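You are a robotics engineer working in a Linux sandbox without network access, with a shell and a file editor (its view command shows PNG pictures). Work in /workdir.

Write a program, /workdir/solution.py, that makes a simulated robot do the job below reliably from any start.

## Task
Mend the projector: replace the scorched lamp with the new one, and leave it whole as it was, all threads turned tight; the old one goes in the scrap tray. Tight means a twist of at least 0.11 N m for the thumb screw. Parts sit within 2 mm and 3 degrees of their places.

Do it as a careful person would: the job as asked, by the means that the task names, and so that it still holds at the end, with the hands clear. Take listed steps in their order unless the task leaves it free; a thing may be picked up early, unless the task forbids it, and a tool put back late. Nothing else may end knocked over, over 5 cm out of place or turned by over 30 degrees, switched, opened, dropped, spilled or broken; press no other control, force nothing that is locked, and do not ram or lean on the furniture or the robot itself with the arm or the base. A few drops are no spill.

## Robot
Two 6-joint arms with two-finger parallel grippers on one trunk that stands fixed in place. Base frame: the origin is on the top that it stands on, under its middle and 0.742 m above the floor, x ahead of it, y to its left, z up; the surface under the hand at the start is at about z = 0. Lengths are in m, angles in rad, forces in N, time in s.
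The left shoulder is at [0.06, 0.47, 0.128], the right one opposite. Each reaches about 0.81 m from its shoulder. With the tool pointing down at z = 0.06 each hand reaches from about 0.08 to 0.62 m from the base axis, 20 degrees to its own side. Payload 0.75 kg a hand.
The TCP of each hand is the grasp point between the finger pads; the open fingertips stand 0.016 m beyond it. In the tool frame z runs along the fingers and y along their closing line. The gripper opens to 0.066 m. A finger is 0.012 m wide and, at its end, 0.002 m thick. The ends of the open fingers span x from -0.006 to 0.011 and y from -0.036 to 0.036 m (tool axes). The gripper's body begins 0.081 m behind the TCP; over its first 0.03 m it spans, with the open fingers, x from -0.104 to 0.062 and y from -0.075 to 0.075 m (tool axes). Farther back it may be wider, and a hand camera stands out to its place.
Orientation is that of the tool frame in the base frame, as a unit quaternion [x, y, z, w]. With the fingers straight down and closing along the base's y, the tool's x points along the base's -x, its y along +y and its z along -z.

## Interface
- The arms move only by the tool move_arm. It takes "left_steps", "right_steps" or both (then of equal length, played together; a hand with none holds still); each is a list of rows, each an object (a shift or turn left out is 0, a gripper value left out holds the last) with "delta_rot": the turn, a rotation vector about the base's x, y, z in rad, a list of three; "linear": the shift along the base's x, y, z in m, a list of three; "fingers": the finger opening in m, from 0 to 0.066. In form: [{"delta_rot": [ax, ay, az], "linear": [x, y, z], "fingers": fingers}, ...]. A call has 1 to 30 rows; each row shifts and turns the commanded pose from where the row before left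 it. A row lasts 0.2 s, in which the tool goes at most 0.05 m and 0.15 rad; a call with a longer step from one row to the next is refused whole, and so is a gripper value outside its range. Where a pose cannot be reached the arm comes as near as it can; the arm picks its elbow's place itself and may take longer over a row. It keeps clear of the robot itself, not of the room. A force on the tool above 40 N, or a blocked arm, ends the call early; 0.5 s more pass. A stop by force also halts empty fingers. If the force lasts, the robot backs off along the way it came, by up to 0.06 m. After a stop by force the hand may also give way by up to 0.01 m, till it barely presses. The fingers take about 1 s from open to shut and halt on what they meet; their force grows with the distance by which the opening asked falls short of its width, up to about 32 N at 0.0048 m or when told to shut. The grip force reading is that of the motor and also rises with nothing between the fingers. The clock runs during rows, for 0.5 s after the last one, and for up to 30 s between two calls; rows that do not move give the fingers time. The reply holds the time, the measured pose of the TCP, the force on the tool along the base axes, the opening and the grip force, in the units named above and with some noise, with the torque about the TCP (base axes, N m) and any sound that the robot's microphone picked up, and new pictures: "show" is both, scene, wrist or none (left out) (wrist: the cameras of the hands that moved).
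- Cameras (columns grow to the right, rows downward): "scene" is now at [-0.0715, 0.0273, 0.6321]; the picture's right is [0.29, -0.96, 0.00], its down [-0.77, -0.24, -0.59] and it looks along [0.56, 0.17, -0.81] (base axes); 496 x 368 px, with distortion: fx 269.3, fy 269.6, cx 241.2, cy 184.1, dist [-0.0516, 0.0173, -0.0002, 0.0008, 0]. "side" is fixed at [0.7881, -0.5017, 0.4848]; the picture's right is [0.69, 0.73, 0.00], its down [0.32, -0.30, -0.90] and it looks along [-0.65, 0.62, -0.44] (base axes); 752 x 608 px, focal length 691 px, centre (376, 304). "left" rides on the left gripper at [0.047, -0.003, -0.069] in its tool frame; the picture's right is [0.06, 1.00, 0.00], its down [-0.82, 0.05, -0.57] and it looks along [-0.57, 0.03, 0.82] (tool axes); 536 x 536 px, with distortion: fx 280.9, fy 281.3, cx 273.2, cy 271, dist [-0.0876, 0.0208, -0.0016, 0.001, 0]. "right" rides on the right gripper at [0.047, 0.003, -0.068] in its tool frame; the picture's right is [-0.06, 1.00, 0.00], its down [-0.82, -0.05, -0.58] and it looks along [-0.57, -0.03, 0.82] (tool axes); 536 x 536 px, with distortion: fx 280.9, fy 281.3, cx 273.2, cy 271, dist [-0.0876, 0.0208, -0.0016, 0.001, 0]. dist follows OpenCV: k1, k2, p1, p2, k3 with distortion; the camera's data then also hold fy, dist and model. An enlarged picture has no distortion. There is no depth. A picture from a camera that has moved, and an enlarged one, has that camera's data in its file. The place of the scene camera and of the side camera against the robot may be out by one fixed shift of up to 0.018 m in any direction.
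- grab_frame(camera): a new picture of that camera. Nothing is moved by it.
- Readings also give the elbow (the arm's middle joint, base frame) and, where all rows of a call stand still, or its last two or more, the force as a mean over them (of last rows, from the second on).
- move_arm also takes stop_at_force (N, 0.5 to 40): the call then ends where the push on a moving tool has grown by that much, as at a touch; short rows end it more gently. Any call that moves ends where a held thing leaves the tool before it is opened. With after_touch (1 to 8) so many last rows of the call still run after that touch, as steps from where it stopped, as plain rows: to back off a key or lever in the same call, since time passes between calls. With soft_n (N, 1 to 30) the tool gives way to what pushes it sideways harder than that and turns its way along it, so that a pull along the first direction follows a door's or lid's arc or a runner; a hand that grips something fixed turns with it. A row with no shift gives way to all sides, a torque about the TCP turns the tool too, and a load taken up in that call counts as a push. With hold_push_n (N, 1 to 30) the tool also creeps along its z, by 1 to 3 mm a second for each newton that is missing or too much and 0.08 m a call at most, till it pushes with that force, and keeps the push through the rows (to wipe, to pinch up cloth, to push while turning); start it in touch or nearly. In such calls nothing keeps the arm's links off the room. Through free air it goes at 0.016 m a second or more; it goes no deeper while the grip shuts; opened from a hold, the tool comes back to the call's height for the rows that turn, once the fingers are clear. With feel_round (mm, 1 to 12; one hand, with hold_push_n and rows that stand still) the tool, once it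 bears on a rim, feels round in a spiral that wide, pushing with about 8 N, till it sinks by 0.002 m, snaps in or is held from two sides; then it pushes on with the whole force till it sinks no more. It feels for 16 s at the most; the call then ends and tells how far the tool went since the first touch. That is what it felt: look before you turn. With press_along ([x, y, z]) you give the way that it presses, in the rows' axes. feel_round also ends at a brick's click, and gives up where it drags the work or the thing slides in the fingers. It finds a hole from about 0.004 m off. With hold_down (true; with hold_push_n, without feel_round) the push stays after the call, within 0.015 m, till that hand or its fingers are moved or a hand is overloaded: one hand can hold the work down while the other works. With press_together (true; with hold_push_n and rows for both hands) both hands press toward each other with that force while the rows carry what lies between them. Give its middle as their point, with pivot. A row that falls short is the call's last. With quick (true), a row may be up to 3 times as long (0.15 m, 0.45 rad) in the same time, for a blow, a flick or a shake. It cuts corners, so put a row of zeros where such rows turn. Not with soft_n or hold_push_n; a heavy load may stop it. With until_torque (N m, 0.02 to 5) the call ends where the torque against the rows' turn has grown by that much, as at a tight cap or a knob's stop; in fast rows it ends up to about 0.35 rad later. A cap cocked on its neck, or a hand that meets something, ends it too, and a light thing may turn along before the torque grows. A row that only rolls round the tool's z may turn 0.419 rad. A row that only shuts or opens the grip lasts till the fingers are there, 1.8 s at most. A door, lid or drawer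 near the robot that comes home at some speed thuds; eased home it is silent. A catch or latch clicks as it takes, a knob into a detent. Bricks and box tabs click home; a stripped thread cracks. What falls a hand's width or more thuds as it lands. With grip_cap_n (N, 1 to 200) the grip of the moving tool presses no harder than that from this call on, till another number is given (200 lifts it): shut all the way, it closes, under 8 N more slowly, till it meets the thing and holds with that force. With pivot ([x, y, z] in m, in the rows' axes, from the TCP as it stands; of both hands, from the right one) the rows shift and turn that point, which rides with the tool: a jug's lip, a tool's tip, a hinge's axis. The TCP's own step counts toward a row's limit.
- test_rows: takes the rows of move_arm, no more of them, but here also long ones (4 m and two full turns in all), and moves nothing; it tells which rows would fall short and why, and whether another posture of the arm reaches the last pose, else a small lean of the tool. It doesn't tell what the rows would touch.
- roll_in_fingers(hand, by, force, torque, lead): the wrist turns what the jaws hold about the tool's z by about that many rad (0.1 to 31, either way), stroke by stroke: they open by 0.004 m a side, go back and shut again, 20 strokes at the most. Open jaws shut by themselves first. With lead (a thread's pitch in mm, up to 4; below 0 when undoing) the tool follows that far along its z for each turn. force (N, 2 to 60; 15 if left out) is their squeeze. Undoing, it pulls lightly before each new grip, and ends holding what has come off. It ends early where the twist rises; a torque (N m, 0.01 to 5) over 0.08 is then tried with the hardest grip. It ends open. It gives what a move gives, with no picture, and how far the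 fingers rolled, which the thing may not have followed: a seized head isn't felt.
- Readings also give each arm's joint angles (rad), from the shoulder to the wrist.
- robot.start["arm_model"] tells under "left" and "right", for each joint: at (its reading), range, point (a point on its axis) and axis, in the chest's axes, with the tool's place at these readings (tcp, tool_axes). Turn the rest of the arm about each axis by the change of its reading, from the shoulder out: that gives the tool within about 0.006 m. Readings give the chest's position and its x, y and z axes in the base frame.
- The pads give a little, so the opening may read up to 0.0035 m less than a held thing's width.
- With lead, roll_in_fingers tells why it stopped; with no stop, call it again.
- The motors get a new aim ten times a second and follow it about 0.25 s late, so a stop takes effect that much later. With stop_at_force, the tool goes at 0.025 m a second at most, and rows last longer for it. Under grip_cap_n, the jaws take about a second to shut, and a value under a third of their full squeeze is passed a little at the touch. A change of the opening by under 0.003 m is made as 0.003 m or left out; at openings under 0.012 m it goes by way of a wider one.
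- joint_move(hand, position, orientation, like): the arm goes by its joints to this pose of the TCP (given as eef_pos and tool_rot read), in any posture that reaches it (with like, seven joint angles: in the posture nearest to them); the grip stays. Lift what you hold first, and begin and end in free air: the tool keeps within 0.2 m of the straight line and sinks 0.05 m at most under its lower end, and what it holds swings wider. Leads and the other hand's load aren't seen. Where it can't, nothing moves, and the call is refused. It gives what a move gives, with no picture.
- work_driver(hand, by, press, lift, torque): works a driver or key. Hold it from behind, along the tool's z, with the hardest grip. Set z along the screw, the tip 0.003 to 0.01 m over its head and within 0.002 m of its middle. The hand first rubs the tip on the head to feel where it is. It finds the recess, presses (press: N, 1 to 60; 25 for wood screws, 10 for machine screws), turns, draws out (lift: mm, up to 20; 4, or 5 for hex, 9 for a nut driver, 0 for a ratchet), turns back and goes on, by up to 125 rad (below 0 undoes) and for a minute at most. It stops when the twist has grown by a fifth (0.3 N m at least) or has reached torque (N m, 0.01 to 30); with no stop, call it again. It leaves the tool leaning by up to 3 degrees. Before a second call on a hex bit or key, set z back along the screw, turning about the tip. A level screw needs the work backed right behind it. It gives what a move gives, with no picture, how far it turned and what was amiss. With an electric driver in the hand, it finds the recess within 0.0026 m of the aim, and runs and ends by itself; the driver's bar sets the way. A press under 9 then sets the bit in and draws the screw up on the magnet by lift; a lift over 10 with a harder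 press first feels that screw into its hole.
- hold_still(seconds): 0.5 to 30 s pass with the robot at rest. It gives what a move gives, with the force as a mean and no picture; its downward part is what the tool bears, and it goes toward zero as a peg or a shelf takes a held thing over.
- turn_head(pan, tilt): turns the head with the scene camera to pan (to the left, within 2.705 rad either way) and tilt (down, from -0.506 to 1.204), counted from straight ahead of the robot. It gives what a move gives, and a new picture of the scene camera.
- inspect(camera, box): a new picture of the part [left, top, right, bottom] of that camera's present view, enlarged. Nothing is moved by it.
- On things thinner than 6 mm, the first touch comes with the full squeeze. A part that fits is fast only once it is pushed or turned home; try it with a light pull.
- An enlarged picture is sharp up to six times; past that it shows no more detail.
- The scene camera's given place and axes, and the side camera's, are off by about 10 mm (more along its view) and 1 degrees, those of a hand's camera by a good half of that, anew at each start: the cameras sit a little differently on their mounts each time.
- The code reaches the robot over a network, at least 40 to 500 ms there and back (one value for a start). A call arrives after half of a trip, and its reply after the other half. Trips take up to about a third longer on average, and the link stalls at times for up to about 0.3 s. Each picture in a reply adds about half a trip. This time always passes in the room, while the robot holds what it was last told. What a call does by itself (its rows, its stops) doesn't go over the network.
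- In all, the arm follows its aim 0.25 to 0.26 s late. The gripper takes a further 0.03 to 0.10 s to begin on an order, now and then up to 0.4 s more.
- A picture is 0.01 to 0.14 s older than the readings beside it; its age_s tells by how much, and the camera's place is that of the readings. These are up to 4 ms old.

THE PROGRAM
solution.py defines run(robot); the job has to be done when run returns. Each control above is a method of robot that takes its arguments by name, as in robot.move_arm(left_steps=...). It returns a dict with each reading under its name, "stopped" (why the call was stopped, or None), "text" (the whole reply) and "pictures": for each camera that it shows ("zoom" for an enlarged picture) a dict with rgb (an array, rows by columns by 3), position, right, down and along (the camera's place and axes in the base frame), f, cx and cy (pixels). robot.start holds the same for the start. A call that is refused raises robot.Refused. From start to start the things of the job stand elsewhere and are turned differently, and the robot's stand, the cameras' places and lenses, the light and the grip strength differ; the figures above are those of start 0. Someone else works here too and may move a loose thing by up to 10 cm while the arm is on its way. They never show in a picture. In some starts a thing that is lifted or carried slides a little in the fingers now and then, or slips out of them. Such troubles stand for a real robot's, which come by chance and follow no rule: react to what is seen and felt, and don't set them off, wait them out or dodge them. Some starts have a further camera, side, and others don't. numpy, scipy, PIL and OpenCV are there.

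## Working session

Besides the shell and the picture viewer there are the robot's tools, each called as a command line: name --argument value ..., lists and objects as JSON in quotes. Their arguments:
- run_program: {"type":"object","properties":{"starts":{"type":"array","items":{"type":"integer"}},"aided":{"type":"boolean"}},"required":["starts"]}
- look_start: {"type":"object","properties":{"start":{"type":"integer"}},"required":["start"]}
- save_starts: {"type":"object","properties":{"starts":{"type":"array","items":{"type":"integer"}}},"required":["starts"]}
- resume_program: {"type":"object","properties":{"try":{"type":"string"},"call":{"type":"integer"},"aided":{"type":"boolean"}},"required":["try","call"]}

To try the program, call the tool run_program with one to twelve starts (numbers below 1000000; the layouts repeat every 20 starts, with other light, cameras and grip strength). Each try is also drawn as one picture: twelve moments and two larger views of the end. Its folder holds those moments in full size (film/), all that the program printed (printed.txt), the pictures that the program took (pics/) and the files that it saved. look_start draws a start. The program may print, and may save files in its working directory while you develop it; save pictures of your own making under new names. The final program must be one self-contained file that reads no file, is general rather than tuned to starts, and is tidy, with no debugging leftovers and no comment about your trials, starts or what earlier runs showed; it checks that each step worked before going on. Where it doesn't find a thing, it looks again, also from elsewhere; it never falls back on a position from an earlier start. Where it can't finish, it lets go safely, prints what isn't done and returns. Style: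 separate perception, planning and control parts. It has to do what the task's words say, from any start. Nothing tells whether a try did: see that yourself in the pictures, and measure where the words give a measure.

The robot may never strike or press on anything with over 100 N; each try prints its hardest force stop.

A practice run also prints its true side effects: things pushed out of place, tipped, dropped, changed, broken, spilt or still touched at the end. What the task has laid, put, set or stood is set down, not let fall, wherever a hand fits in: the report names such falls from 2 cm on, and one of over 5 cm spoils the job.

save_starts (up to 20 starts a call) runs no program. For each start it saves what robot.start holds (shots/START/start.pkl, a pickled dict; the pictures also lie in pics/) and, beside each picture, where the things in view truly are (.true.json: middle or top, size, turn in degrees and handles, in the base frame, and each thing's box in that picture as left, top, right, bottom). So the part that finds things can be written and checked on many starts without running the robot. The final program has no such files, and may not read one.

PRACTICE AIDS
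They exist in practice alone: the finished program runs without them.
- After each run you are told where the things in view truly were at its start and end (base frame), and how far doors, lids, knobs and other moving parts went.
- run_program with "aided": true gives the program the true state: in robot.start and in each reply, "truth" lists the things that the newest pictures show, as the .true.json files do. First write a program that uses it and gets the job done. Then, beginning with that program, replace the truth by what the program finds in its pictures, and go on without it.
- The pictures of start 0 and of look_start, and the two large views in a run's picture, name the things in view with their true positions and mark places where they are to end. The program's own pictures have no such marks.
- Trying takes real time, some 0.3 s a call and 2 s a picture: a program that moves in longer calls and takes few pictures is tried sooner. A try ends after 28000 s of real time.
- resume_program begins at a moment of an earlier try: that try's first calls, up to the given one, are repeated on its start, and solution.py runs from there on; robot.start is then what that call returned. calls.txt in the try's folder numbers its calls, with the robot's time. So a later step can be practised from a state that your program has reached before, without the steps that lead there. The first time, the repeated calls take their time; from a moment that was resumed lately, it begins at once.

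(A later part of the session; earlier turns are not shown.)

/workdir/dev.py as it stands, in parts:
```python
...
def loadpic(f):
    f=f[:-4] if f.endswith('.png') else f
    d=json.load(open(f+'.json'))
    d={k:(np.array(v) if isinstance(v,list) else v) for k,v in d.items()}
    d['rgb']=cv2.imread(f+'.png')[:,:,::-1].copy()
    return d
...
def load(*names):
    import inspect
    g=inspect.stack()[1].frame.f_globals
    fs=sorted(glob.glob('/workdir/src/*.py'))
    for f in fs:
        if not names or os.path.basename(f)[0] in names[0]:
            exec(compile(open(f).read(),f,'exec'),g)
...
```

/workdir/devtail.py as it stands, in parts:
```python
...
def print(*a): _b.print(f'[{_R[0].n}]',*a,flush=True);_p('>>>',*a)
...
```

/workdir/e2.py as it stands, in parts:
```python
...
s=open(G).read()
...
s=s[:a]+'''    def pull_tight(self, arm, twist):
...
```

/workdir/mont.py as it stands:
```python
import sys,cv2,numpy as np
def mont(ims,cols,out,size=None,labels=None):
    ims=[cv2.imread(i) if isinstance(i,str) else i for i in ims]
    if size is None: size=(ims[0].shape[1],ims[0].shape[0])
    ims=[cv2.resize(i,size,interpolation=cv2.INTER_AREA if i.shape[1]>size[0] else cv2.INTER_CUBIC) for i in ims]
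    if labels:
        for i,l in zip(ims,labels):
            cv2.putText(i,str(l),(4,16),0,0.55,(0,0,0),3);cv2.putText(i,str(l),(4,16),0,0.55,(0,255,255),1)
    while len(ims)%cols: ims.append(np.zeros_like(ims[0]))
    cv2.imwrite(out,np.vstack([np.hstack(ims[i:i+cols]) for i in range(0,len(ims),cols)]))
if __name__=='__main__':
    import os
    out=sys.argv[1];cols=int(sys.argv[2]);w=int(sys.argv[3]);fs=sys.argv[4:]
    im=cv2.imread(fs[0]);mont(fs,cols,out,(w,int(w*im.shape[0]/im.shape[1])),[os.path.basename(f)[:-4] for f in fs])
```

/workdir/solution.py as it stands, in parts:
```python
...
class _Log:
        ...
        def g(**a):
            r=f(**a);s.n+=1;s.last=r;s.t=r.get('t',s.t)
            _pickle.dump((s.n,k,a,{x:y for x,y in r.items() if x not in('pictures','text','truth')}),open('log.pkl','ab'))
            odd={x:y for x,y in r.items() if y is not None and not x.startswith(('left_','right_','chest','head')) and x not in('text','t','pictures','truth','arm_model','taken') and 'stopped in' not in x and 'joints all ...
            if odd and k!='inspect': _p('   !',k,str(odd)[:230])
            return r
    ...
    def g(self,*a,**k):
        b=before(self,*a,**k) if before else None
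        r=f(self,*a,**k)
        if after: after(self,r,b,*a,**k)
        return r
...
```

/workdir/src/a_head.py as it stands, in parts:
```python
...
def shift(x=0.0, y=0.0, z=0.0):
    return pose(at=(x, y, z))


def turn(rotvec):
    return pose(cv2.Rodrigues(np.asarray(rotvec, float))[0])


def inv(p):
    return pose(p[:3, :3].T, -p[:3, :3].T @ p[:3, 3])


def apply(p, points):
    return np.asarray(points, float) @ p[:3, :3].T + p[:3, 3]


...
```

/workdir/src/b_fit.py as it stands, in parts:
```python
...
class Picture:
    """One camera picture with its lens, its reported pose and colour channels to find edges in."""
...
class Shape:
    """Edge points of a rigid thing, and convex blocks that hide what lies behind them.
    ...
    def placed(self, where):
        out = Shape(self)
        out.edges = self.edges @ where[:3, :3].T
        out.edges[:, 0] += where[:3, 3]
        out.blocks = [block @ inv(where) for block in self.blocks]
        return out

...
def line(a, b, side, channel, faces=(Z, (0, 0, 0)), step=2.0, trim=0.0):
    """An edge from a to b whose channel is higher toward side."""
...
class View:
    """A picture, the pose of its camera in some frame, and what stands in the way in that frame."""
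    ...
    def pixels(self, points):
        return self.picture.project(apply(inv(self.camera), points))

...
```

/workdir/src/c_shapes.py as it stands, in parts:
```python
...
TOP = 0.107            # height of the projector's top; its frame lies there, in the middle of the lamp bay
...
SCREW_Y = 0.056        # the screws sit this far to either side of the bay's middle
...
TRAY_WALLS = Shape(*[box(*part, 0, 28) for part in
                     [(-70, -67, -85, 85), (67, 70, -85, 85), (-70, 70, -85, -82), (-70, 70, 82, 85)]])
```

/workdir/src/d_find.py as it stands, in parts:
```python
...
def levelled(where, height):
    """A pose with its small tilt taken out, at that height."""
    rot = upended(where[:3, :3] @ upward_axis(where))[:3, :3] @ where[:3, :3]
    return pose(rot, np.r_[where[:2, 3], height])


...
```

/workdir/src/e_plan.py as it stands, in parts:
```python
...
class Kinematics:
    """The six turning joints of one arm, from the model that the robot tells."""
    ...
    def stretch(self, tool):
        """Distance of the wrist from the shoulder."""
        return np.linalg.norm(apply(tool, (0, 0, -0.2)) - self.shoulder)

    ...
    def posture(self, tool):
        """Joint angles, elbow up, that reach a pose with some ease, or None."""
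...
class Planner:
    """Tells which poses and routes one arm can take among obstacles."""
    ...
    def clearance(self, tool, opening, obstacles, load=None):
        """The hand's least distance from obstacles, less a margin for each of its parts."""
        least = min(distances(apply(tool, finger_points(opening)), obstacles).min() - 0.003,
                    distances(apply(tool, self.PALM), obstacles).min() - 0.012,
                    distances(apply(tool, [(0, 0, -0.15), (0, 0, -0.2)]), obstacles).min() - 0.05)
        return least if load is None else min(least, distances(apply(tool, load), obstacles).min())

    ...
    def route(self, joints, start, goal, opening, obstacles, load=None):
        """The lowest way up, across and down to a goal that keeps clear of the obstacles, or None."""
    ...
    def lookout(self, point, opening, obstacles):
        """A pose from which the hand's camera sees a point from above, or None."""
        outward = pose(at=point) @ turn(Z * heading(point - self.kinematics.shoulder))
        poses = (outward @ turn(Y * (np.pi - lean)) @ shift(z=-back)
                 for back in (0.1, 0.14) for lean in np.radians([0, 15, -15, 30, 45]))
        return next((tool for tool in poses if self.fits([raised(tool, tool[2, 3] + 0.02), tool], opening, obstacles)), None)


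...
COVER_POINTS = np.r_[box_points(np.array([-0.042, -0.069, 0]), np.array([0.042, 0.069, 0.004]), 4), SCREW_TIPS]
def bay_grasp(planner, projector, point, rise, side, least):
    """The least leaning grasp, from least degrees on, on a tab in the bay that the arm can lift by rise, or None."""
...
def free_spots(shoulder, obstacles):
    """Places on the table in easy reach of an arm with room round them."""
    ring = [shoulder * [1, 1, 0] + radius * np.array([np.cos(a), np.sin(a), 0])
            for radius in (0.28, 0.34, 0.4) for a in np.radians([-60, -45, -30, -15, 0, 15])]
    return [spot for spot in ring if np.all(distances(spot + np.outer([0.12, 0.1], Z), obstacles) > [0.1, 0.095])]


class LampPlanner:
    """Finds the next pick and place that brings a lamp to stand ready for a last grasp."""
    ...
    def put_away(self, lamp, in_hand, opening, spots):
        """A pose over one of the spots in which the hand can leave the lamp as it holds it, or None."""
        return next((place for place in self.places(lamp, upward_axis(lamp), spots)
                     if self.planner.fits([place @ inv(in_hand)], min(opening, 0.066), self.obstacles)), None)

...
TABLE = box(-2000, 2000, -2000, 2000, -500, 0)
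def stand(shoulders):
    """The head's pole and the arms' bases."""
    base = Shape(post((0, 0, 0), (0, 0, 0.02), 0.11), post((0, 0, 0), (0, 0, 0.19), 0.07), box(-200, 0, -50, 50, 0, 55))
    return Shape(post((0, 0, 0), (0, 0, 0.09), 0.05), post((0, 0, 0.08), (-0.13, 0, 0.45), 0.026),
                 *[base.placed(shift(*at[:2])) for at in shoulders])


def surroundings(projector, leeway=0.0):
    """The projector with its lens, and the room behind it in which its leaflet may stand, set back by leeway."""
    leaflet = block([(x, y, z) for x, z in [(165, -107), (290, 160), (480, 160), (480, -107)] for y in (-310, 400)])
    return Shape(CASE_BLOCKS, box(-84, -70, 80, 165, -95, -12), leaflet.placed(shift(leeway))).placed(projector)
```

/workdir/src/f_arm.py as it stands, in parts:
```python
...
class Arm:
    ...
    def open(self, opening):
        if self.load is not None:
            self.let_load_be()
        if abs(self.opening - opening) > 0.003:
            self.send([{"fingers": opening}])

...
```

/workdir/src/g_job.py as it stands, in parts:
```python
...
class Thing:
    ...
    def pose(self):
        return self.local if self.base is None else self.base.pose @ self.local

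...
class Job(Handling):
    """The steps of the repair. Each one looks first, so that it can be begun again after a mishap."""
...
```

```bash
cd /workdir && cat > ttw.py <<'E'
import sys,pickle,numpy as np
from scipy.spatial.transform import Rotation as R
def logs(run):
    f=open(f'runs/{run}/log.pkl','rb');out=[]
    while True:
        try: out.append(pickle.load(f))
        except EOFError: return out
if __name__=='__main__':
    run,a,b,h=sys.argv[1],int(sys.argv[2]),int(sys.argv[3]),sys.argv[4]
    for n,k,A,r in logs(run):
        if a<=n<=b and k=='move_arm' and h+'_steps' in A:
            M=R.from_quat(r[h+'_tool_rot']).as_matrix();st=A[h+'_steps']
            rot=sum(np.array(s.get('delta_rot',[0,0,0])) for s in st)@M[:,2]
            fi=[s['fingers'] for s in st if 'fingers' in s]
            if abs(rot)>.025 or fi:
                print(n,len(st),'rot %.2f'%rot,fi,'j6 %.3f'%r[h+'_joint angles'][-1],'tw %.3f'%(-np.array(r[h+'_torque'])@M[:,2]),'F',r[h+'_wrist_force'],'z %.1f'%(r[h+'_eef_pos'][2]*1e3),r[h+'_grip_width'],r[h+'_grasp_force'],(r['stopped'] or '')[:18],r.get('heard') or '')
E
python3 ttw.py 076_start184 476 540 left
```

```text
477 1 rot 0.00 [0.0] j6 2.847 tw -0.002 F [-0.2, -0.3, 0.9] z 138.9 0.0205 15.4  
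479 14 rot 5.69 [] j6 -2.848 tw 0.035 F [0.8, -1.9, 2.0] z 136.4 0.0205 14.7  
481 1 rot 0.00 [0.036] j6 -2.859 tw 0.002 F [-4.9, 8.4, -3.2] z 138.6 0.0356 0.0  
482 14 rot -5.71 [] j6 2.852 tw -0.003 F [-1.9, 5.2, -0.2] z 139.5 0.0356 0.0  
489 1 rot 0.00 [0.0] j6 2.868 tw -0.026 F [4.4, -10.1, 6.0] z 137.7 0.0205 12.7  
491 14 rot 5.71 [] j6 -2.841 tw 0.051 F [-2.5, 5.2, -0.5] z 135.9 0.0205 13.2  
493 1 rot 0.00 [0.036] j6 -2.848 tw 0.026 F [-2.9, 4.8, -3.6] z 137.3 0.0356 0.0  
494 14 rot -5.70 [] j6 2.847 tw 0.045 F [-5.9, 10.1, -3.1] z 143.2 0.0356 0.1  
504 1 rot 0.00 [0.0] j6 2.855 tw 0.009 F [1.3, -2.6, 0.2] z 137.1 0.0202 31.3  
505 30 rot 4.38 [] j6 -1.543 tw 0.055 F [-4.4, 7.7, -2.7] z 136.7 0.0202 30.5  
506 9 rot 1.32 [] j6 -2.852 tw 0.040 F [-1.5, 2.7, -0.6] z 136.6 0.0202 30.7  
508 1 rot 0.00 [0.036] j6 -2.852 tw -0.032 F [1.4, -3.7, 1.8] z 136.7 0.0361 0.1  
509 14 rot -5.70 [] j6 2.848 tw 0.019 F [-4.2, 10.2, -2.3] z 141.2 0.0361 0.0  
513 1 rot 0.00 [0.0] j6 2.859 tw 0.056 F [-0.8, 0.1, 0.1] z 135.8 0.0202 31.1  
514 30 rot 4.39 [] j6 -1.541 tw 0.046 F [-3.8, 7.3, -2.2] z 135.9 0.0202 31.2  
515 9 rot 1.32 [] j6 -2.847 tw 0.010 F [3.7, -5.6, 3.2] z 135.6 0.0202 30.5  
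517 1 rot 0.00 [0.036] j6 -2.847 tw 0.004 F [-4.0, 8.8, -2.0] z 138.2 0.0361 0.0  
518 14 rot -5.69 [] j6 2.850 tw -0.007 F [-4.1, 9.5, -2.4] z 138.9 0.0361 0.1  
522 1 rot 0.00 [0.0] j6 2.866 tw -0.007 F [1.8, -1.5, 0.6] z 134.4 0.0202 31.1  
523 30 rot 4.40 [] j6 -0.550 tw -0.120 F [-3.2, 4.6, 0.3] z 134.1 0.0202 31.5 stopped in row 24  
525 1 rot 0.00 [0.036] j6 -0.550 tw 0.008 F [2.6, -5.9, 1.0] z 133.6 0.0361 0.0  
526 9 rot -3.40 [] j6 2.847 tw 0.005 F [-5.0, 8.8, -2.6] z 140.6 0.0361 0.1  
532 1 rot 0.00 [0.0] j6 2.871 tw -0.024 F [3.5, -5.5, 1.1] z 133.5 0.0205 31.5  
533 1 rot 0.05 [] j6 2.841 tw 0.220 F [5.2, -9.5, 4.1] z 133.5 0.0205 30.8  
534 1 rot 0.05 [] j6 2.794 tw 0.209 F [4.1, -9.8, 2.4] z 133.6 0.0205 31.7  
535 1 rot 0.05 [] j6 2.745 tw 0.210 F [0.4, -0.8, 0.2] z 133.5 0.0205 30.6  
536 1 rot -0.03 [] j6 2.738 tw -0.152 F [-1.0, 4.4, -0.2] z 133.4 0.0205 30.7  
538 1 rot 0.00 [0.036] j6 2.742 tw -0.000 F [4.2, -8.7, 1.7] z 133.5 0.0355 0.1  
540 22 rot 1.61 [] j6 0.026 tw 0.009 F [-4.6, -0.2, -3.8] z 245.4 0.0355 0.0  
```

run_program --starts '[189,190,191,192,193,194,195,196,197,198,199,200]'

```text
start 189: the program ran to its end; ended at 812 s after 539 calls; force stops 0; side effects: none; picture: runs/077_start189/film.png
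truly, at the start (base frame, m): lamp cover middle [0.271, -0.002, 0.115], turned -90.0 degrees; new lamp middle [0.366, 0.276, 0.03], turned -154.0 degrees; thumb screw middle [0.271, 0.054, 0.113], turned -90.0 degrees; thumb screw middle [0.271, -0.058, 0.113], turned -90.0 degrees; scrap tray top [0.29, -0.26, 0.004], turned -90.0 degrees; white projector middle [0.3, 0.05, 0.054], turned -90.0 degrees; scrap tray middle [0.29, -0.26, 0.014], turned -90.0 degrees; leaflet middle [0.599, 0.037, 0.133], turned -101.0 degrees
truly, at the end (base frame, m): lamp cover middle [0.271, -0.002, 0.115], turned -90.0 degrees; new lamp middle [0.271, -0.002, 0.065], turned -90.0 degrees; thumb screw middle [0.271, 0.054, 0.113], turned -21.0 degrees; thumb screw middle [0.271, -0.058, 0.113], turned -54.0 degrees; scorched lamp middle [0.293, -0.26, 0.043], turned -89.0 degrees; scrap tray top [0.29, -0.26, 0.004], turned -90.0 degrees; scrap tray middle [0.29, -0.26, 0.014], turned -90.0 degrees; coiled network cable middle [0.66, -0.47, 0.01], turned -50.0 degrees
[539] The projector is mended.
[539] END t 812 cpu 34

start 190: the program ran to its end; ended at 901 s after 517 calls; force stops 0; side effects: none; picture: runs/077_start190/film.png
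truly, at the start (base frame, m): lamp cover middle [0.271, -0.052, 0.115], turned -90.0 degrees; new lamp middle [0.158, 0.276, 0.03], turned -52.0 degrees; thumb screw middle [0.271, 0.004, 0.113], turned -90.0 degrees; thumb screw middle [0.271, -0.108, 0.113], turned -90.0 degrees; scrap tray top [0.29, -0.31, 0.004], turned -90.0 degrees; white projector middle [0.3, 0.0, 0.054], turned -90.0 degrees; scrap tray middle [0.29, -0.31, 0.014], turned -90.0 degrees; leaflet middle [0.611, 0.11, 0.133], turned -86.0 degrees
truly, at the end (base frame, m): lamp cover middle [0.271, -0.052, 0.115], turned -89.0 degrees; new lamp middle [0.271, -0.052, 0.065], turned -90.0 degrees; thumb screw middle [0.271, 0.004, 0.113], turned -62.0 degrees; thumb screw middle [0.271, -0.108, 0.113], turned -56.0 degrees; scorched lamp middle [0.29, -0.31, 0.043], turned -91.0 degrees; scrap tray top [0.29, -0.31, 0.004], turned -90.0 degrees; scrap tray middle [0.29, -0.31, 0.014], turned -90.0 degrees; coiled network cable middle [0.66, -0.52, 0.01], turned -50.0 degrees; slide clicker middle [0.68, 0.58, 0.009], turned -65.0 degrees
[517] The projector is mended.
[517] END t 900 cpu 31

start 191: the program ran to its end; ended at 833 s after 530 calls; force stops 0; side effects: none; picture: runs/077_start191/film.png
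truly, at the start (base frame, m): lamp cover middle [0.221, -0.002, 0.115], turned -90.0 degrees; new lamp middle [0.167, 0.278, 0.03], turned 90.0 degrees; thumb screw middle [0.221, 0.054, 0.113], turned -90.0 degrees; thumb screw middle [0.221, -0.058, 0.113], turned -90.0 degrees; scrap tray top [0.24, -0.26, 0.004], turned -90.0 degrees; white projector middle [0.251, 0.05, 0.054], turned -90.0 degrees; scrap tray middle [0.24, -0.26, 0.014], turned -90.0 degrees; leaflet middle [0.585, 0.054, 0.133], turned -75.0 degrees
truly, at the end (base frame, m): lamp cover middle [0.22, -0.002, 0.115], turned -90.0 degrees; new lamp middle [0.221, -0.002, 0.065], turned -90.0 degrees; thumb screw middle [0.221, 0.054, 0.113], turned -50.0 degrees; thumb screw middle [0.221, -0.058, 0.113], turned -25.0 degrees; scorched lamp middle [0.243, -0.261, 0.043], turned -90.0 degrees; scrap tray top [0.24, -0.26, 0.004], turned -90.0 degrees; scrap tray middle [0.24, -0.26, 0.014], turned -90.0 degrees; coiled network cable middle [0.61, -0.47, 0.01], turned -50.0 degrees; slide clicker middle [0.63, 0.63, 0.009], turned -65.0 degrees
[530] The projector is mended.
[530] END t 833 cpu 41

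start 192: the program ran to its end; ended at 844 s after 509 calls; force stops 0; side effects: none; picture: runs/077_start192/film.png
truly, at the start (base frame, m): lamp cover middle [0.271, 0.048, 0.115], turned -90.0 degrees; new lamp middle [0.22, 0.362, 0.03], turned 70.0 degrees; thumb screw middle [0.271, 0.104, 0.113], turned -90.0 degrees; thumb screw middle [0.271, -0.008, 0.113], turned -90.0 degrees; scrap tray top [0.29, -0.21, 0.004], turned -90.0 degrees; white projector middle [0.301, 0.1, 0.054], turned -90.0 degrees; scrap tray middle [0.29, -0.21, 0.014], turned -90.0 degrees; leaflet middle [0.654, 0.058, 0.133], turned -85.0 degrees
truly, at the end (base frame, m): lamp cover middle [0.271, 0.047, 0.115], turned -90.0 degrees; new lamp middle [0.271, 0.048, 0.065], turned -90.0 degrees; thumb screw middle [0.271, 0.104, 0.113], turned -24.0 degrees; thumb screw middle [0.271, -0.008, 0.113], turned -14.0 degrees; scorched lamp middle [0.292, -0.209, 0.043], turned -90.0 degrees; scrap tray top [0.29, -0.21, 0.004], turned -90.0 degrees; scrap tray middle [0.29, -0.21, 0.014], turned -90.0 degrees; coiled network cable middle [0.66, -0.42, 0.01], turned -50.0 degrees; white projector middle [0.3, 0.1, 0.054], turned -90.0 degrees
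[509] The projector is mended.
[509] END t 843 cpu 35

start 193: the program ran to its end; ended at 1015 s after 548 calls; force stops 0; side effects: none; picture: runs/077_start193/film.png
truly, at the start (base frame, m): lamp cover middle [0.221, -0.052, 0.115], turned -90.0 degrees; new lamp middle [0.08, 0.242, 0.03], turned -12.0 degrees; thumb screw middle [0.221, 0.004, 0.113], turned -90.0 degrees; thumb screw middle [0.221, -0.108, 0.113], turned -90.0 degrees; scrap tray top [0.24, -0.31, 0.004], turned -90.0 degrees; white projector middle [0.25, 0.0, 0.054], turned -90.0 degrees; scrap tray middle [0.24, -0.31, 0.014], turned -90.0 degrees; leaflet middle [0.559, 0.127, 0.133], turned -77.0 degrees
truly, at the end (base frame, m): lamp cover middle [0.221, -0.052, 0.115], turned -91.0 degrees; new lamp middle [0.221, -0.052, 0.065], turned -90.0 degrees; thumb screw middle [0.221, 0.004, 0.113], turned -62.0 degrees; thumb screw middle [0.221, -0.108, 0.113], turned -52.0 degrees; scorched lamp middle [0.243, -0.312, 0.043], turned -90.0 degrees; scrap tray top [0.24, -0.31, 0.004], turned -90.0 degrees; scrap tray middle [0.24, -0.31, 0.014], turned -90.0 degrees; coiled network cable middle [0.61, -0.52, 0.01], turned -50.0 degrees; slide clicker middle [0.63, 0.58, 0.009], turned -65.0 degrees; leaflet middle [0.559, 0.127, 0.133], turned -77.0 degrees
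[13] stand the new lamp up: the new lamp is not where it should be
[548] The projector is mended.
[548] END t 1015 cpu 48

start 194: the program ran to its end; ended at 911 s after 525 calls; force stops 0; side effects: none; picture: runs/077_start194/film.png
truly, at the start (base frame, m): lamp cover middle [0.271, -0.002, 0.115], turned -90.0 degrees; new lamp middle [0.249, 0.395, 0.03], turned 32.0 degrees; thumb screw middle [0.271, 0.054, 0.113], turned -90.0 degrees; thumb screw middle [0.271, -0.058, 0.113], turned -90.0 degrees; scrap tray top [0.29, -0.26, 0.004], turned -90.0 degrees; white projector middle [0.301, 0.05, 0.054], turned -90.0 degrees; scrap tray middle [0.29, -0.26, 0.014], turned -90.0 degrees; leaflet middle [0.612, 0.078, 0.133], turned -104.0 degrees
truly, at the end (base frame, m): lamp cover middle [0.27, -0.004, 0.115], turned -90.0 degrees; new lamp middle [0.27, -0.004, 0.065], turned -90.0 degrees; thumb screw middle [0.27, 0.052, 0.113], turned -17.0 degrees; thumb screw middle [0.27, -0.06, 0.113], turned -52.0 degrees; scorched lamp middle [0.294, -0.26, 0.043], turned -91.0 degrees; scrap tray top [0.29, -0.26, 0.004], turned -90.0 degrees; scrap tray middle [0.29, -0.26, 0.014], turned -90.0 degrees; coiled network cable middle [0.66, -0.47, 0.01], turned -50.0 degrees
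[525] The projector is mended.
[525] END t 910 cpu 31

start 195: the program ran to its end; ended at 870 s after 525 calls; force stops 0; side effects: none; picture: runs/077_start195/film.png
truly, at the start (base frame, m): lamp cover middle [0.221, 0.048, 0.115], turned -90.0 degrees; new lamp middle [0.241, 0.336, 0.03], turned -115.0 degrees; thumb screw middle [0.221, 0.104, 0.113], turned -90.0 degrees; thumb screw middle [0.221, -0.008, 0.113], turned -90.0 degrees; scrap tray top [0.24, -0.21, 0.004], turned -90.0 degrees; white projector middle [0.251, 0.1, 0.054], turned -90.0 degrees; scrap tray middle [0.24, -0.21, 0.014], turned -90.0 degrees; leaflet middle [0.579, 0.23, 0.133], turned -88.0 degrees
truly, at the end (base frame, m): lamp cover middle [0.221, 0.048, 0.115], turned -90.0 degrees; new lamp middle [0.221, 0.048, 0.065], turned -90.0 degrees; thumb screw middle [0.221, 0.104, 0.113], turned -29.0 degrees; thumb screw middle [0.221, -0.008, 0.113], turned -57.0 degrees; scorched lamp middle [0.244, -0.212, 0.043], turned -92.0 degrees; scrap tray top [0.24, -0.21, 0.004], turned -90.0 degrees; scrap tray middle [0.24, -0.21, 0.014], turned -90.0 degrees; coiled network cable middle [0.61, -0.42, 0.01], turned -50.0 degrees; leaflet middle [0.579, 0.23, 0.133], turned -88.0 degrees; white projector middle [0.25, 0.1, 0.054], turned -90.0 degrees; slide clicker middle [0.63, 0.68, 0.009], turned -65.0 degrees
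[525] The projector is mended.
[525] END t 869 cpu 35

start 196: the program ran to its end; ended at 969 s after 536 calls; force stops 0; side effects: none; picture: runs/077_start196/film.png
truly, at the start (base frame, m): lamp cover middle [0.171, -0.002, 0.115], turned -90.0 degrees; new lamp middle [0.238, 0.329, 0.03], turned 46.0 degrees; thumb screw middle [0.171, 0.054, 0.113], turned -90.0 degrees; thumb screw middle [0.171, -0.058, 0.113], turned -90.0 degrees; scrap tray top [0.19, -0.26, 0.004], turned -90.0 degrees; leaflet middle [0.506, -0.065, 0.133], turned -81.0 degrees; white projector middle [0.201, 0.05, 0.054], turned -90.0 degrees; scrap tray middle [0.19, -0.26, 0.014], turned -90.0 degrees
truly, at the end (base frame, m): lamp cover middle [0.171, -0.005, 0.115], turned -90.0 degrees; new lamp middle [0.171, -0.005, 0.065], turned -90.0 degrees; thumb screw middle [0.17, 0.051, 0.113], turned -22.0 degrees; thumb screw middle [0.171, -0.061, 0.113], turned -14.0 degrees; scorched lamp middle [0.195, -0.257, 0.043], turned -91.0 degrees; scrap tray top [0.19, -0.26, 0.004], turned -90.0 degrees; coiled network cable middle [0.56, -0.47, 0.01], turned -50.0 degrees; scrap tray middle [0.19, -0.26, 0.014], turned -90.0 degrees; slide clicker middle [0.58, 0.63, 0.009], turned -65.0 degrees
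[321] put the cover back: the cover slipped from the fingers
[536] The projector is mended.
[536] END t 969 cpu 40

start 197: the program ran to its end; ended at 960 s after 566 calls; force stops 0; side effects: none; picture: runs/077_start197/film.png
truly, at the start (base frame, m): lamp cover middle [0.221, -0.002, 0.115], turned -90.0 degrees; new lamp middle [0.302, 0.304, 0.03], turned 26.0 degrees; thumb screw middle [0.221, 0.054, 0.113], turned -90.0 degrees; thumb screw middle [0.221, -0.058, 0.113], turned -90.0 degrees; scrap tray top [0.24, -0.26, 0.004], turned -90.0 degrees; white projector middle [0.251, 0.05, 0.054], turned -90.0 degrees; scrap tray middle [0.24, -0.26, 0.014], turned -90.0 degrees; leaflet middle [0.513, 0.046, 0.133], turned -91.0 degrees
truly, at the end (base frame, m): lamp cover middle [0.221, -0.002, 0.115], turned -90.0 degrees; new lamp middle [0.221, -0.002, 0.065], turned -90.0 degrees; thumb screw middle [0.221, 0.054, 0.113], turned -20.0 degrees; thumb screw middle [0.221, -0.058, 0.113], turned -23.0 degrees; scorched lamp middle [0.24, -0.26, 0.043], turned -90.0 degrees; scrap tray top [0.24, -0.26, 0.004], turned -90.0 degrees; scrap tray middle [0.24, -0.26, 0.014], turned -90.0 degrees; coiled network cable middle [0.61, -0.47, 0.01], turned -50.0 degrees; slide clicker middle [0.63, 0.63, 0.009], turned -65.0 degrees
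[256] put the old lamp in the tray: the old lamp slipped from the fingers
[566] The projector is mended.
[566] END t 960 cpu 41

start 198: the program ran to its end; ended at 924 s after 501 calls; force stops 0; side effects: none; picture: runs/077_start198/film.png
truly, at the start (base frame, m): lamp cover middle [0.171, 0.048, 0.115], turned -90.0 degrees; new lamp middle [-0.017, 0.273, 0.03], turned -76.0 degrees; thumb screw middle [0.171, 0.104, 0.113], turned -90.0 degrees; thumb screw middle [0.171, -0.008, 0.113], turned -90.0 degrees; scrap tray top [0.19, -0.21, 0.004], turned -90.0 degrees; white projector middle [0.2, 0.1, 0.054], turned -90.0 degrees; leaflet middle [0.498, 0.157, 0.133], turned -102.0 degrees; coiled network cable middle [0.56, -0.42, 0.01], turned -50.0 degrees; scrap tray middle [0.19, -0.21, 0.014], turned -90.0 degrees
truly, at the end (base frame, m): lamp cover middle [0.17, 0.046, 0.115], turned -90.0 degrees; new lamp middle [0.17, 0.046, 0.065], turned -90.0 degrees; thumb screw middle [0.17, 0.102, 0.113], turned -18.0 degrees; thumb screw middle [0.171, -0.01, 0.113], turned -19.0 degrees; scorched lamp middle [0.194, -0.209, 0.043], turned -90.0 degrees; scrap tray top [0.19, -0.21, 0.004], turned -90.0 degrees; coiled network cable middle [0.56, -0.42, 0.01], turned -50.0 degrees; scrap tray middle [0.19, -0.21, 0.014], turned -90.0 degrees; leaflet middle [0.498, 0.157, 0.133], turned -102.0 degrees; slide clicker middle [0.58, 0.68, 0.009], turned -65.0 degrees; white projector middle [0.2, 0.098, 0.054], turned -90.0 degrees
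[501] The projector is mended.
[501] END t 924 cpu 43

start 199: the program ran to its end; ended at 1107 s after 568 calls; force stops 0; side effects: none; picture: runs/077_start199/film.png
truly, at the start (base frame, m): lamp cover middle [0.271, -0.052, 0.115], turned -90.0 degrees; new lamp middle [0.082, 0.208, 0.03], turned -18.0 degrees; thumb screw middle [0.271, 0.004, 0.113], turned -90.0 degrees; thumb screw middle [0.271, -0.108, 0.113], turned -90.0 degrees; scrap tray top [0.29, -0.31, 0.004], turned -90.0 degrees; white projector middle [0.3, 0.0, 0.054], turned -90.0 degrees; scrap tray middle [0.29, -0.31, 0.014], turned -90.0 degrees; leaflet middle [0.604, -0.129, 0.133], turned -75.0 degrees
truly, at the end (base frame, m): lamp cover middle [0.271, -0.052, 0.115], turned -90.0 degrees; new lamp middle [0.271, -0.052, 0.065], turned -90.0 degrees; thumb screw middle [0.271, 0.004, 0.113], turned -18.0 degrees; thumb screw middle [0.271, -0.108, 0.113], turned -66.0 degrees; scorched lamp middle [0.293, -0.311, 0.043], turned -91.0 degrees; scrap tray top [0.29, -0.31, 0.004], turned -90.0 degrees; scrap tray middle [0.29, -0.31, 0.014], turned -90.0 degrees; coiled network cable middle [0.66, -0.52, 0.01], turned -50.0 degrees; slide clicker middle [0.68, 0.58, 0.009], turned -65.0 degrees
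[568] The projector is mended.
[568] END t 1107 cpu 34

start 200: the program ran to its end; ended at 941 s after 511 calls; force stops 0; side effects: none; picture: runs/077_start200/film.png
truly, at the start (base frame, m): lamp cover middle [0.271, 0.048, 0.115], turned -90.0 degrees; new lamp middle [0.224, 0.399, 0.03], turned 139.0 degrees; thumb screw middle [0.271, 0.104, 0.113], turned -90.0 degrees; thumb screw middle [0.271, -0.008, 0.113], turned -90.0 degrees; scrap tray top [0.29, -0.21, 0.004], turned -90.0 degrees; white projector middle [0.301, 0.1, 0.054], turned -90.0 degrees; scrap tray middle [0.29, -0.21, 0.014], turned -90.0 degrees; leaflet middle [0.566, 0.049, 0.133], turned -92.0 degrees
truly, at the end (base frame, m): lamp cover middle [0.27, 0.048, 0.115], turned -90.0 degrees; new lamp middle [0.271, 0.048, 0.065], turned -90.0 degrees; thumb screw middle [0.271, 0.104, 0.113], turned -5.0 degrees; thumb screw middle [0.271, -0.008, 0.113], turned -11.0 degrees; scorched lamp middle [0.292, -0.211, 0.043], turned -91.0 degrees; scrap tray top [0.29, -0.21, 0.004], turned -90.0 degrees; scrap tray middle [0.29, -0.21, 0.014], turned -90.0 degrees; white projector middle [0.3, 0.1, 0.054], turned -90.0 degrees; coiled network cable middle [0.66, -0.42, 0.01], turned -50.0 degrees
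[511] The projector is mended.
[511] END t 941 cpu 32
```

```bash
cd /workdir && cat tmc.py | head -60
```

```text
from dev import *
import time,sys
load('abcde')
cv2.setNumThreads(1)
s=pickle.load(open('shots/0/start.pkl','rb'))
K={h:Kinematics(s['arm_model'][h],np.array(s['chest position'])) for h in('left','right')}
PL=Planner(K['left']);ST=stand([k.shoulder for k in K.values()])
def truth(k):
    T={}
    for f in glob.glob(f'shots/{k}/pics/*.true.json'):
        for t in (lambda d:d if isinstance(d,list) else d['things'])(json.load(open(f))): T[t['name']]=t
    return T
def case(i):
    rng=np.random.default_rng(i);T=truth(i%20)
    c=T['lamp cover']['centre'];P=shift(c[0],c[1],TOP);l=T['new lamp'];lf=T['leaflet']
    LF=block([(x,y,z) for y in(-210,210) for x,z in[(-96.5,0),(96.5,0),(96.5,265),(30,265)]]).placed(shift(*lf['centre'][:2])@turn(Z*np.radians(lf['yaw']+90)))
    while True:
        h=np.radians(l['yaw']-90)+rng.uniform(-.3,.3);a=rng.uniform(0,6.28);at=np.array(l['centre'])+rng.uniform(.04,.1)*np.array([np.cos(a),np.sin(a),0])
        u=np.array([np.cos(h),np.sin(h),0]);W=pose(np.c_[Z,np.cross(u,Z),u],at+u*.0175)
        if distances(apply(W,np.r_[box_points(*LAMP_BOX,5),[[0,0,.021]]])+.002*Z,Shape(CASE_BLOCKS.placed(P),LF,ST)).min()>.006: return P,W,LF,at
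def one(i):
    P,W,LF,at=case(i);last=bay_grasp(PL,P,(0,0,.013),.075,1,16);t0=time.process_time()
    look=PL.lookout(np.r_[W[:2,3],.07],.066,Shape(TABLE,ST,surroundings(P))) is not None
    for room,lee in [(0.028, 0.0), (0.014, 0.0), (0.0, 0.0), (0.014, 0.025), (0.014, 0.05), (0.014, 0.1), (-0.012, 0.0)]:
        O=Shape(TABLE,ST.bare(room),surroundings(P,lee))
        lp=LampPlanner(PL,O,free_spots(K['left'].shoulder,Shape(O,surroundings(P))),last,[])
        m=lp.next_move(W)
        if m is not None:
            g,W2=m;O=Shape(TABLE,ST,surroundings(P,lee));ld=apply(inv(g.pose),LAMP_POINTS)
            lo=PL.lookout(np.r_[W[:2,3],.07],.066,Shape(TABLE,ST,surroundings(P)))
            r0=look and PL.route(K['left'].posture(lo),lo,W@g.pose@shift(z=-.045),g.opening,Shape(O,NEW_LAMP.bare().placed(W)))
            r=PL.route(K['left'].posture(W@g.pose),W@g.pose,shift(z=.02)@W2@g.pose,g.width,O,ld)
            cl=min(PL.clearance(t,g.opening,LF) for t in (r0 or [])+(r or [])+[W@g.pose])
            return i,int(lee==0 and bool(r0) and bool(r)),room,lee,look,bool(r0),bool(r),round(cl,3),at[:2].round(2).tolist(),round(time.process_time()-t0,1)
    return i,-1,None,at[:2].round(2).tolist(),round(np.degrees(heading(W[:3,2]))),len(lp.picks(W)),P[:2,3].round(2).tolist()
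if __name__=='__main__':
    from multiprocessing import Pool
    import collections
    R=Pool(2).map(one,range(int(sys.argv[1]),int(sys.argv[2])),1)
    print(sorted(collections.Counter((r[1],str(r[2])) for r in R).items()))
    for r in R:
        if r[1]<1 or r[2]<0.001: print(r)
```

```bash
cd /workdir && cat > t_grid.py <<'E'
from dev import *
load()
s=pickle.load(open('shots/0/start.pkl','rb'))
K={h:Kinematics(s['arm_model'][h],np.array(s['chest position'])) for h in('left','right')}
L,Rr=Planner(K['left']),Planner(K['right']);ST=stand([k.shoulder for k in K.values()])
seen=set()
for k in range(20):
    for f in glob.glob(f'shots/{k}/pics/*.true.json'):
        for t in (lambda d:d if isinstance(d,list) else d['things'])(json.load(open(f))):
            if t['name']=='white projector': seen.add((k,round(t['centre'][0],2),round(t['centre'][1],2)))
import collections;print(sorted(collections.Counter(x[1:] for x in seen).items()))
for x in (.15,.2,.25,.3,.35):
  for y in (-.1,-.05,0,.05,.1,.15,.2):
    P=shift(x-.029,y-.052,TOP);T=shift(x-.01,y-.31);O=Shape(TABLE,ST,surroundings(P),TRAY_WALLS.placed(T));bad=[]
    gl=bay_grasp(L,P,(0,0,.013),.075,1,16);gr=bay_grasp(Rr,P,(0,0,.013),.075,-1,16);gc=bay_grasp(L,P,(0,.011,.014),.03,1,8)
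    for n,g,pl in(('new',gl,L),('old',gr,Rr),('cover',gc,L)):
        if g is None: bad.append(n)
        elif pl.clearance(P@g.pose,.028,Shape(ST))<0: bad.append(n+'-pole%.3f'%pl.clearance(P@g.pose,.028,Shape(ST)))
    for n,pl,pt in(('lookL',L,P[:3,3]+.02*Z),('lookR',Rr,np.r_[P[:2,3],.12]),('lookT',Rr,np.r_[T[:2,3],.07]),('lookPark',L,(P@Job.PARKING)[:3,3]+.02*Z)):
        if pl.lookout(pt,.036,O) is None: bad.append(n)
    if gc and L.route(K['left'].posture(shift(z=.022)@P@gc.pose),shift(z=.022)@P@gc.pose,shift(z=.02)@P@Job.PARKING@gc.pose,.012,O,apply(inv(gc.pose),COVER_POINTS)) is None: bad.append('park')
    for side in(1,-1):
        at=apply(P,(0,side*SCREW_Y,0));pl=min((L,Rr),key=lambda p:np.linalg.norm(p.kinematics.shoulder-at))
        lo=pl.lookout(apply(P,(0,side*.6*SCREW_Y,.02)),.036,O)
        if lo is None: bad.append(f'lookS{side}');continue
        tool=pose(levelled(lo,0)[:3,:3],at+.05*Z)
        if pl.kinematics.posture(tool) is None: bad.append(f'screw{side} %.3f'%pl.kinematics.stretch(tool))
        c=min(pl.clearance(shift(z=-.025)@tool@turn(Z*a),.036,Shape(ST)) for a in np.arange(0,6.3,.2))
        if c<0: bad.append(f'spin{side} {c:.3f}')
    if gr and LampPlanner(Rr,O,[],gr,[]).put_away(P@shift(z=.067),inv(gr.pose),.029,[T[:3,3]+.004*Z]) is None: bad.append('tray')
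    print(x,y,len(free_spots(K['left'].shoulder,O)),bad)
E
python3 t_grid.py
```

```text
[((0.2, 0.05), 2), ((0.2, 0.1), 1), ((0.25, 0.0), 2), ((0.25, 0.05), 4), ((0.25, 0.1), 2), ((0.3, 0.0), 3), ((0.3, 0.05), 2), ((0.3, 0.1), 3), ((0.3, 0.15), 1)]
0.15 -0.1 10 ['tray']
0.15 -0.05 7 ['tray']
0.15 0 6 []
0.15 0.05 3 []
0.15 0.1 2 []
0.15 0.15 0 []
0.15 0.2 0 []
0.2 -0.1 12 ['new', 'tray']
0.2 -0.05 8 []
0.2 0 7 []
0.2 0.05 3 []
0.2 0.1 2 []
0.2 0.15 0 []
0.2 0.2 0 ['old']
0.25 -0.1 14 ['new']
0.25 -0.05 11 []
0.25 0 8 []
0.25 0.05 4 []
0.25 0.1 2 []
0.25 0.15 0 []
0.25 0.2 0 ['old']
0.3 -0.1 16 ['new', 'cover']
0.3 -0.05 12 []
0.3 0 10 []
0.3 0.05 7 []
0.3 0.1 5 []
0.3 0.15 3 []
0.3 0.2 2 ['old']
0.35 -0.1 17 ['new', 'cover']
0.35 -0.05 14 ['new']
0.35 0 12 []
0.35 0.05 9 []
0.35 0.1 7 []
0.35 0.15 5 ['old']
0.35 0.2 4 ['old']
```

```bash
cd /workdir && cat > t_tab.py <<'E'
from dev import *
from mont import mont
load()
ims=[]
for run,bay in(('076_start185',(.221,-.052)),('076_start178',(.171,.048))):
    pic=Picture(loadpic(f'runs/{run}/pics/000_scene'));v=View(pic,pic.reported)
    xs=np.arange(.8,-.3,-.002);ys=np.arange(1.0,-.3,-.002)
    g=np.stack(np.meshgrid(xs,ys,[0],indexing='ij'),-1)[:,:,0]+[bay[0],bay[1],0]
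    px=v.pixels(g).astype('f4');im=cv2.remap(pic.rgb[:,:,::-1].astype('u1'),px[...,0],px[...,1],1)
    for y in np.arange(0,1,.1):
        u=int((1-y)/.002);cv2.line(im,(u,0),(u,600),(255,0,255),1);cv2.putText(im,'%.1f'%y,(u+2,540),0,.4,(0,255,255))
    for x in np.arange(-.2,.8,.1):
        u=int((.8-x)/.002);cv2.line(im,(0,u),(30,u),(255,0,255),1);cv2.putText(im,'%.1f'%x,(30,u),0,.4,(0,255,255))
    ims.append(im)
mont(ims,2,'v/a.png')
E
python3 t_tab.py
```

```text
(no output)
```

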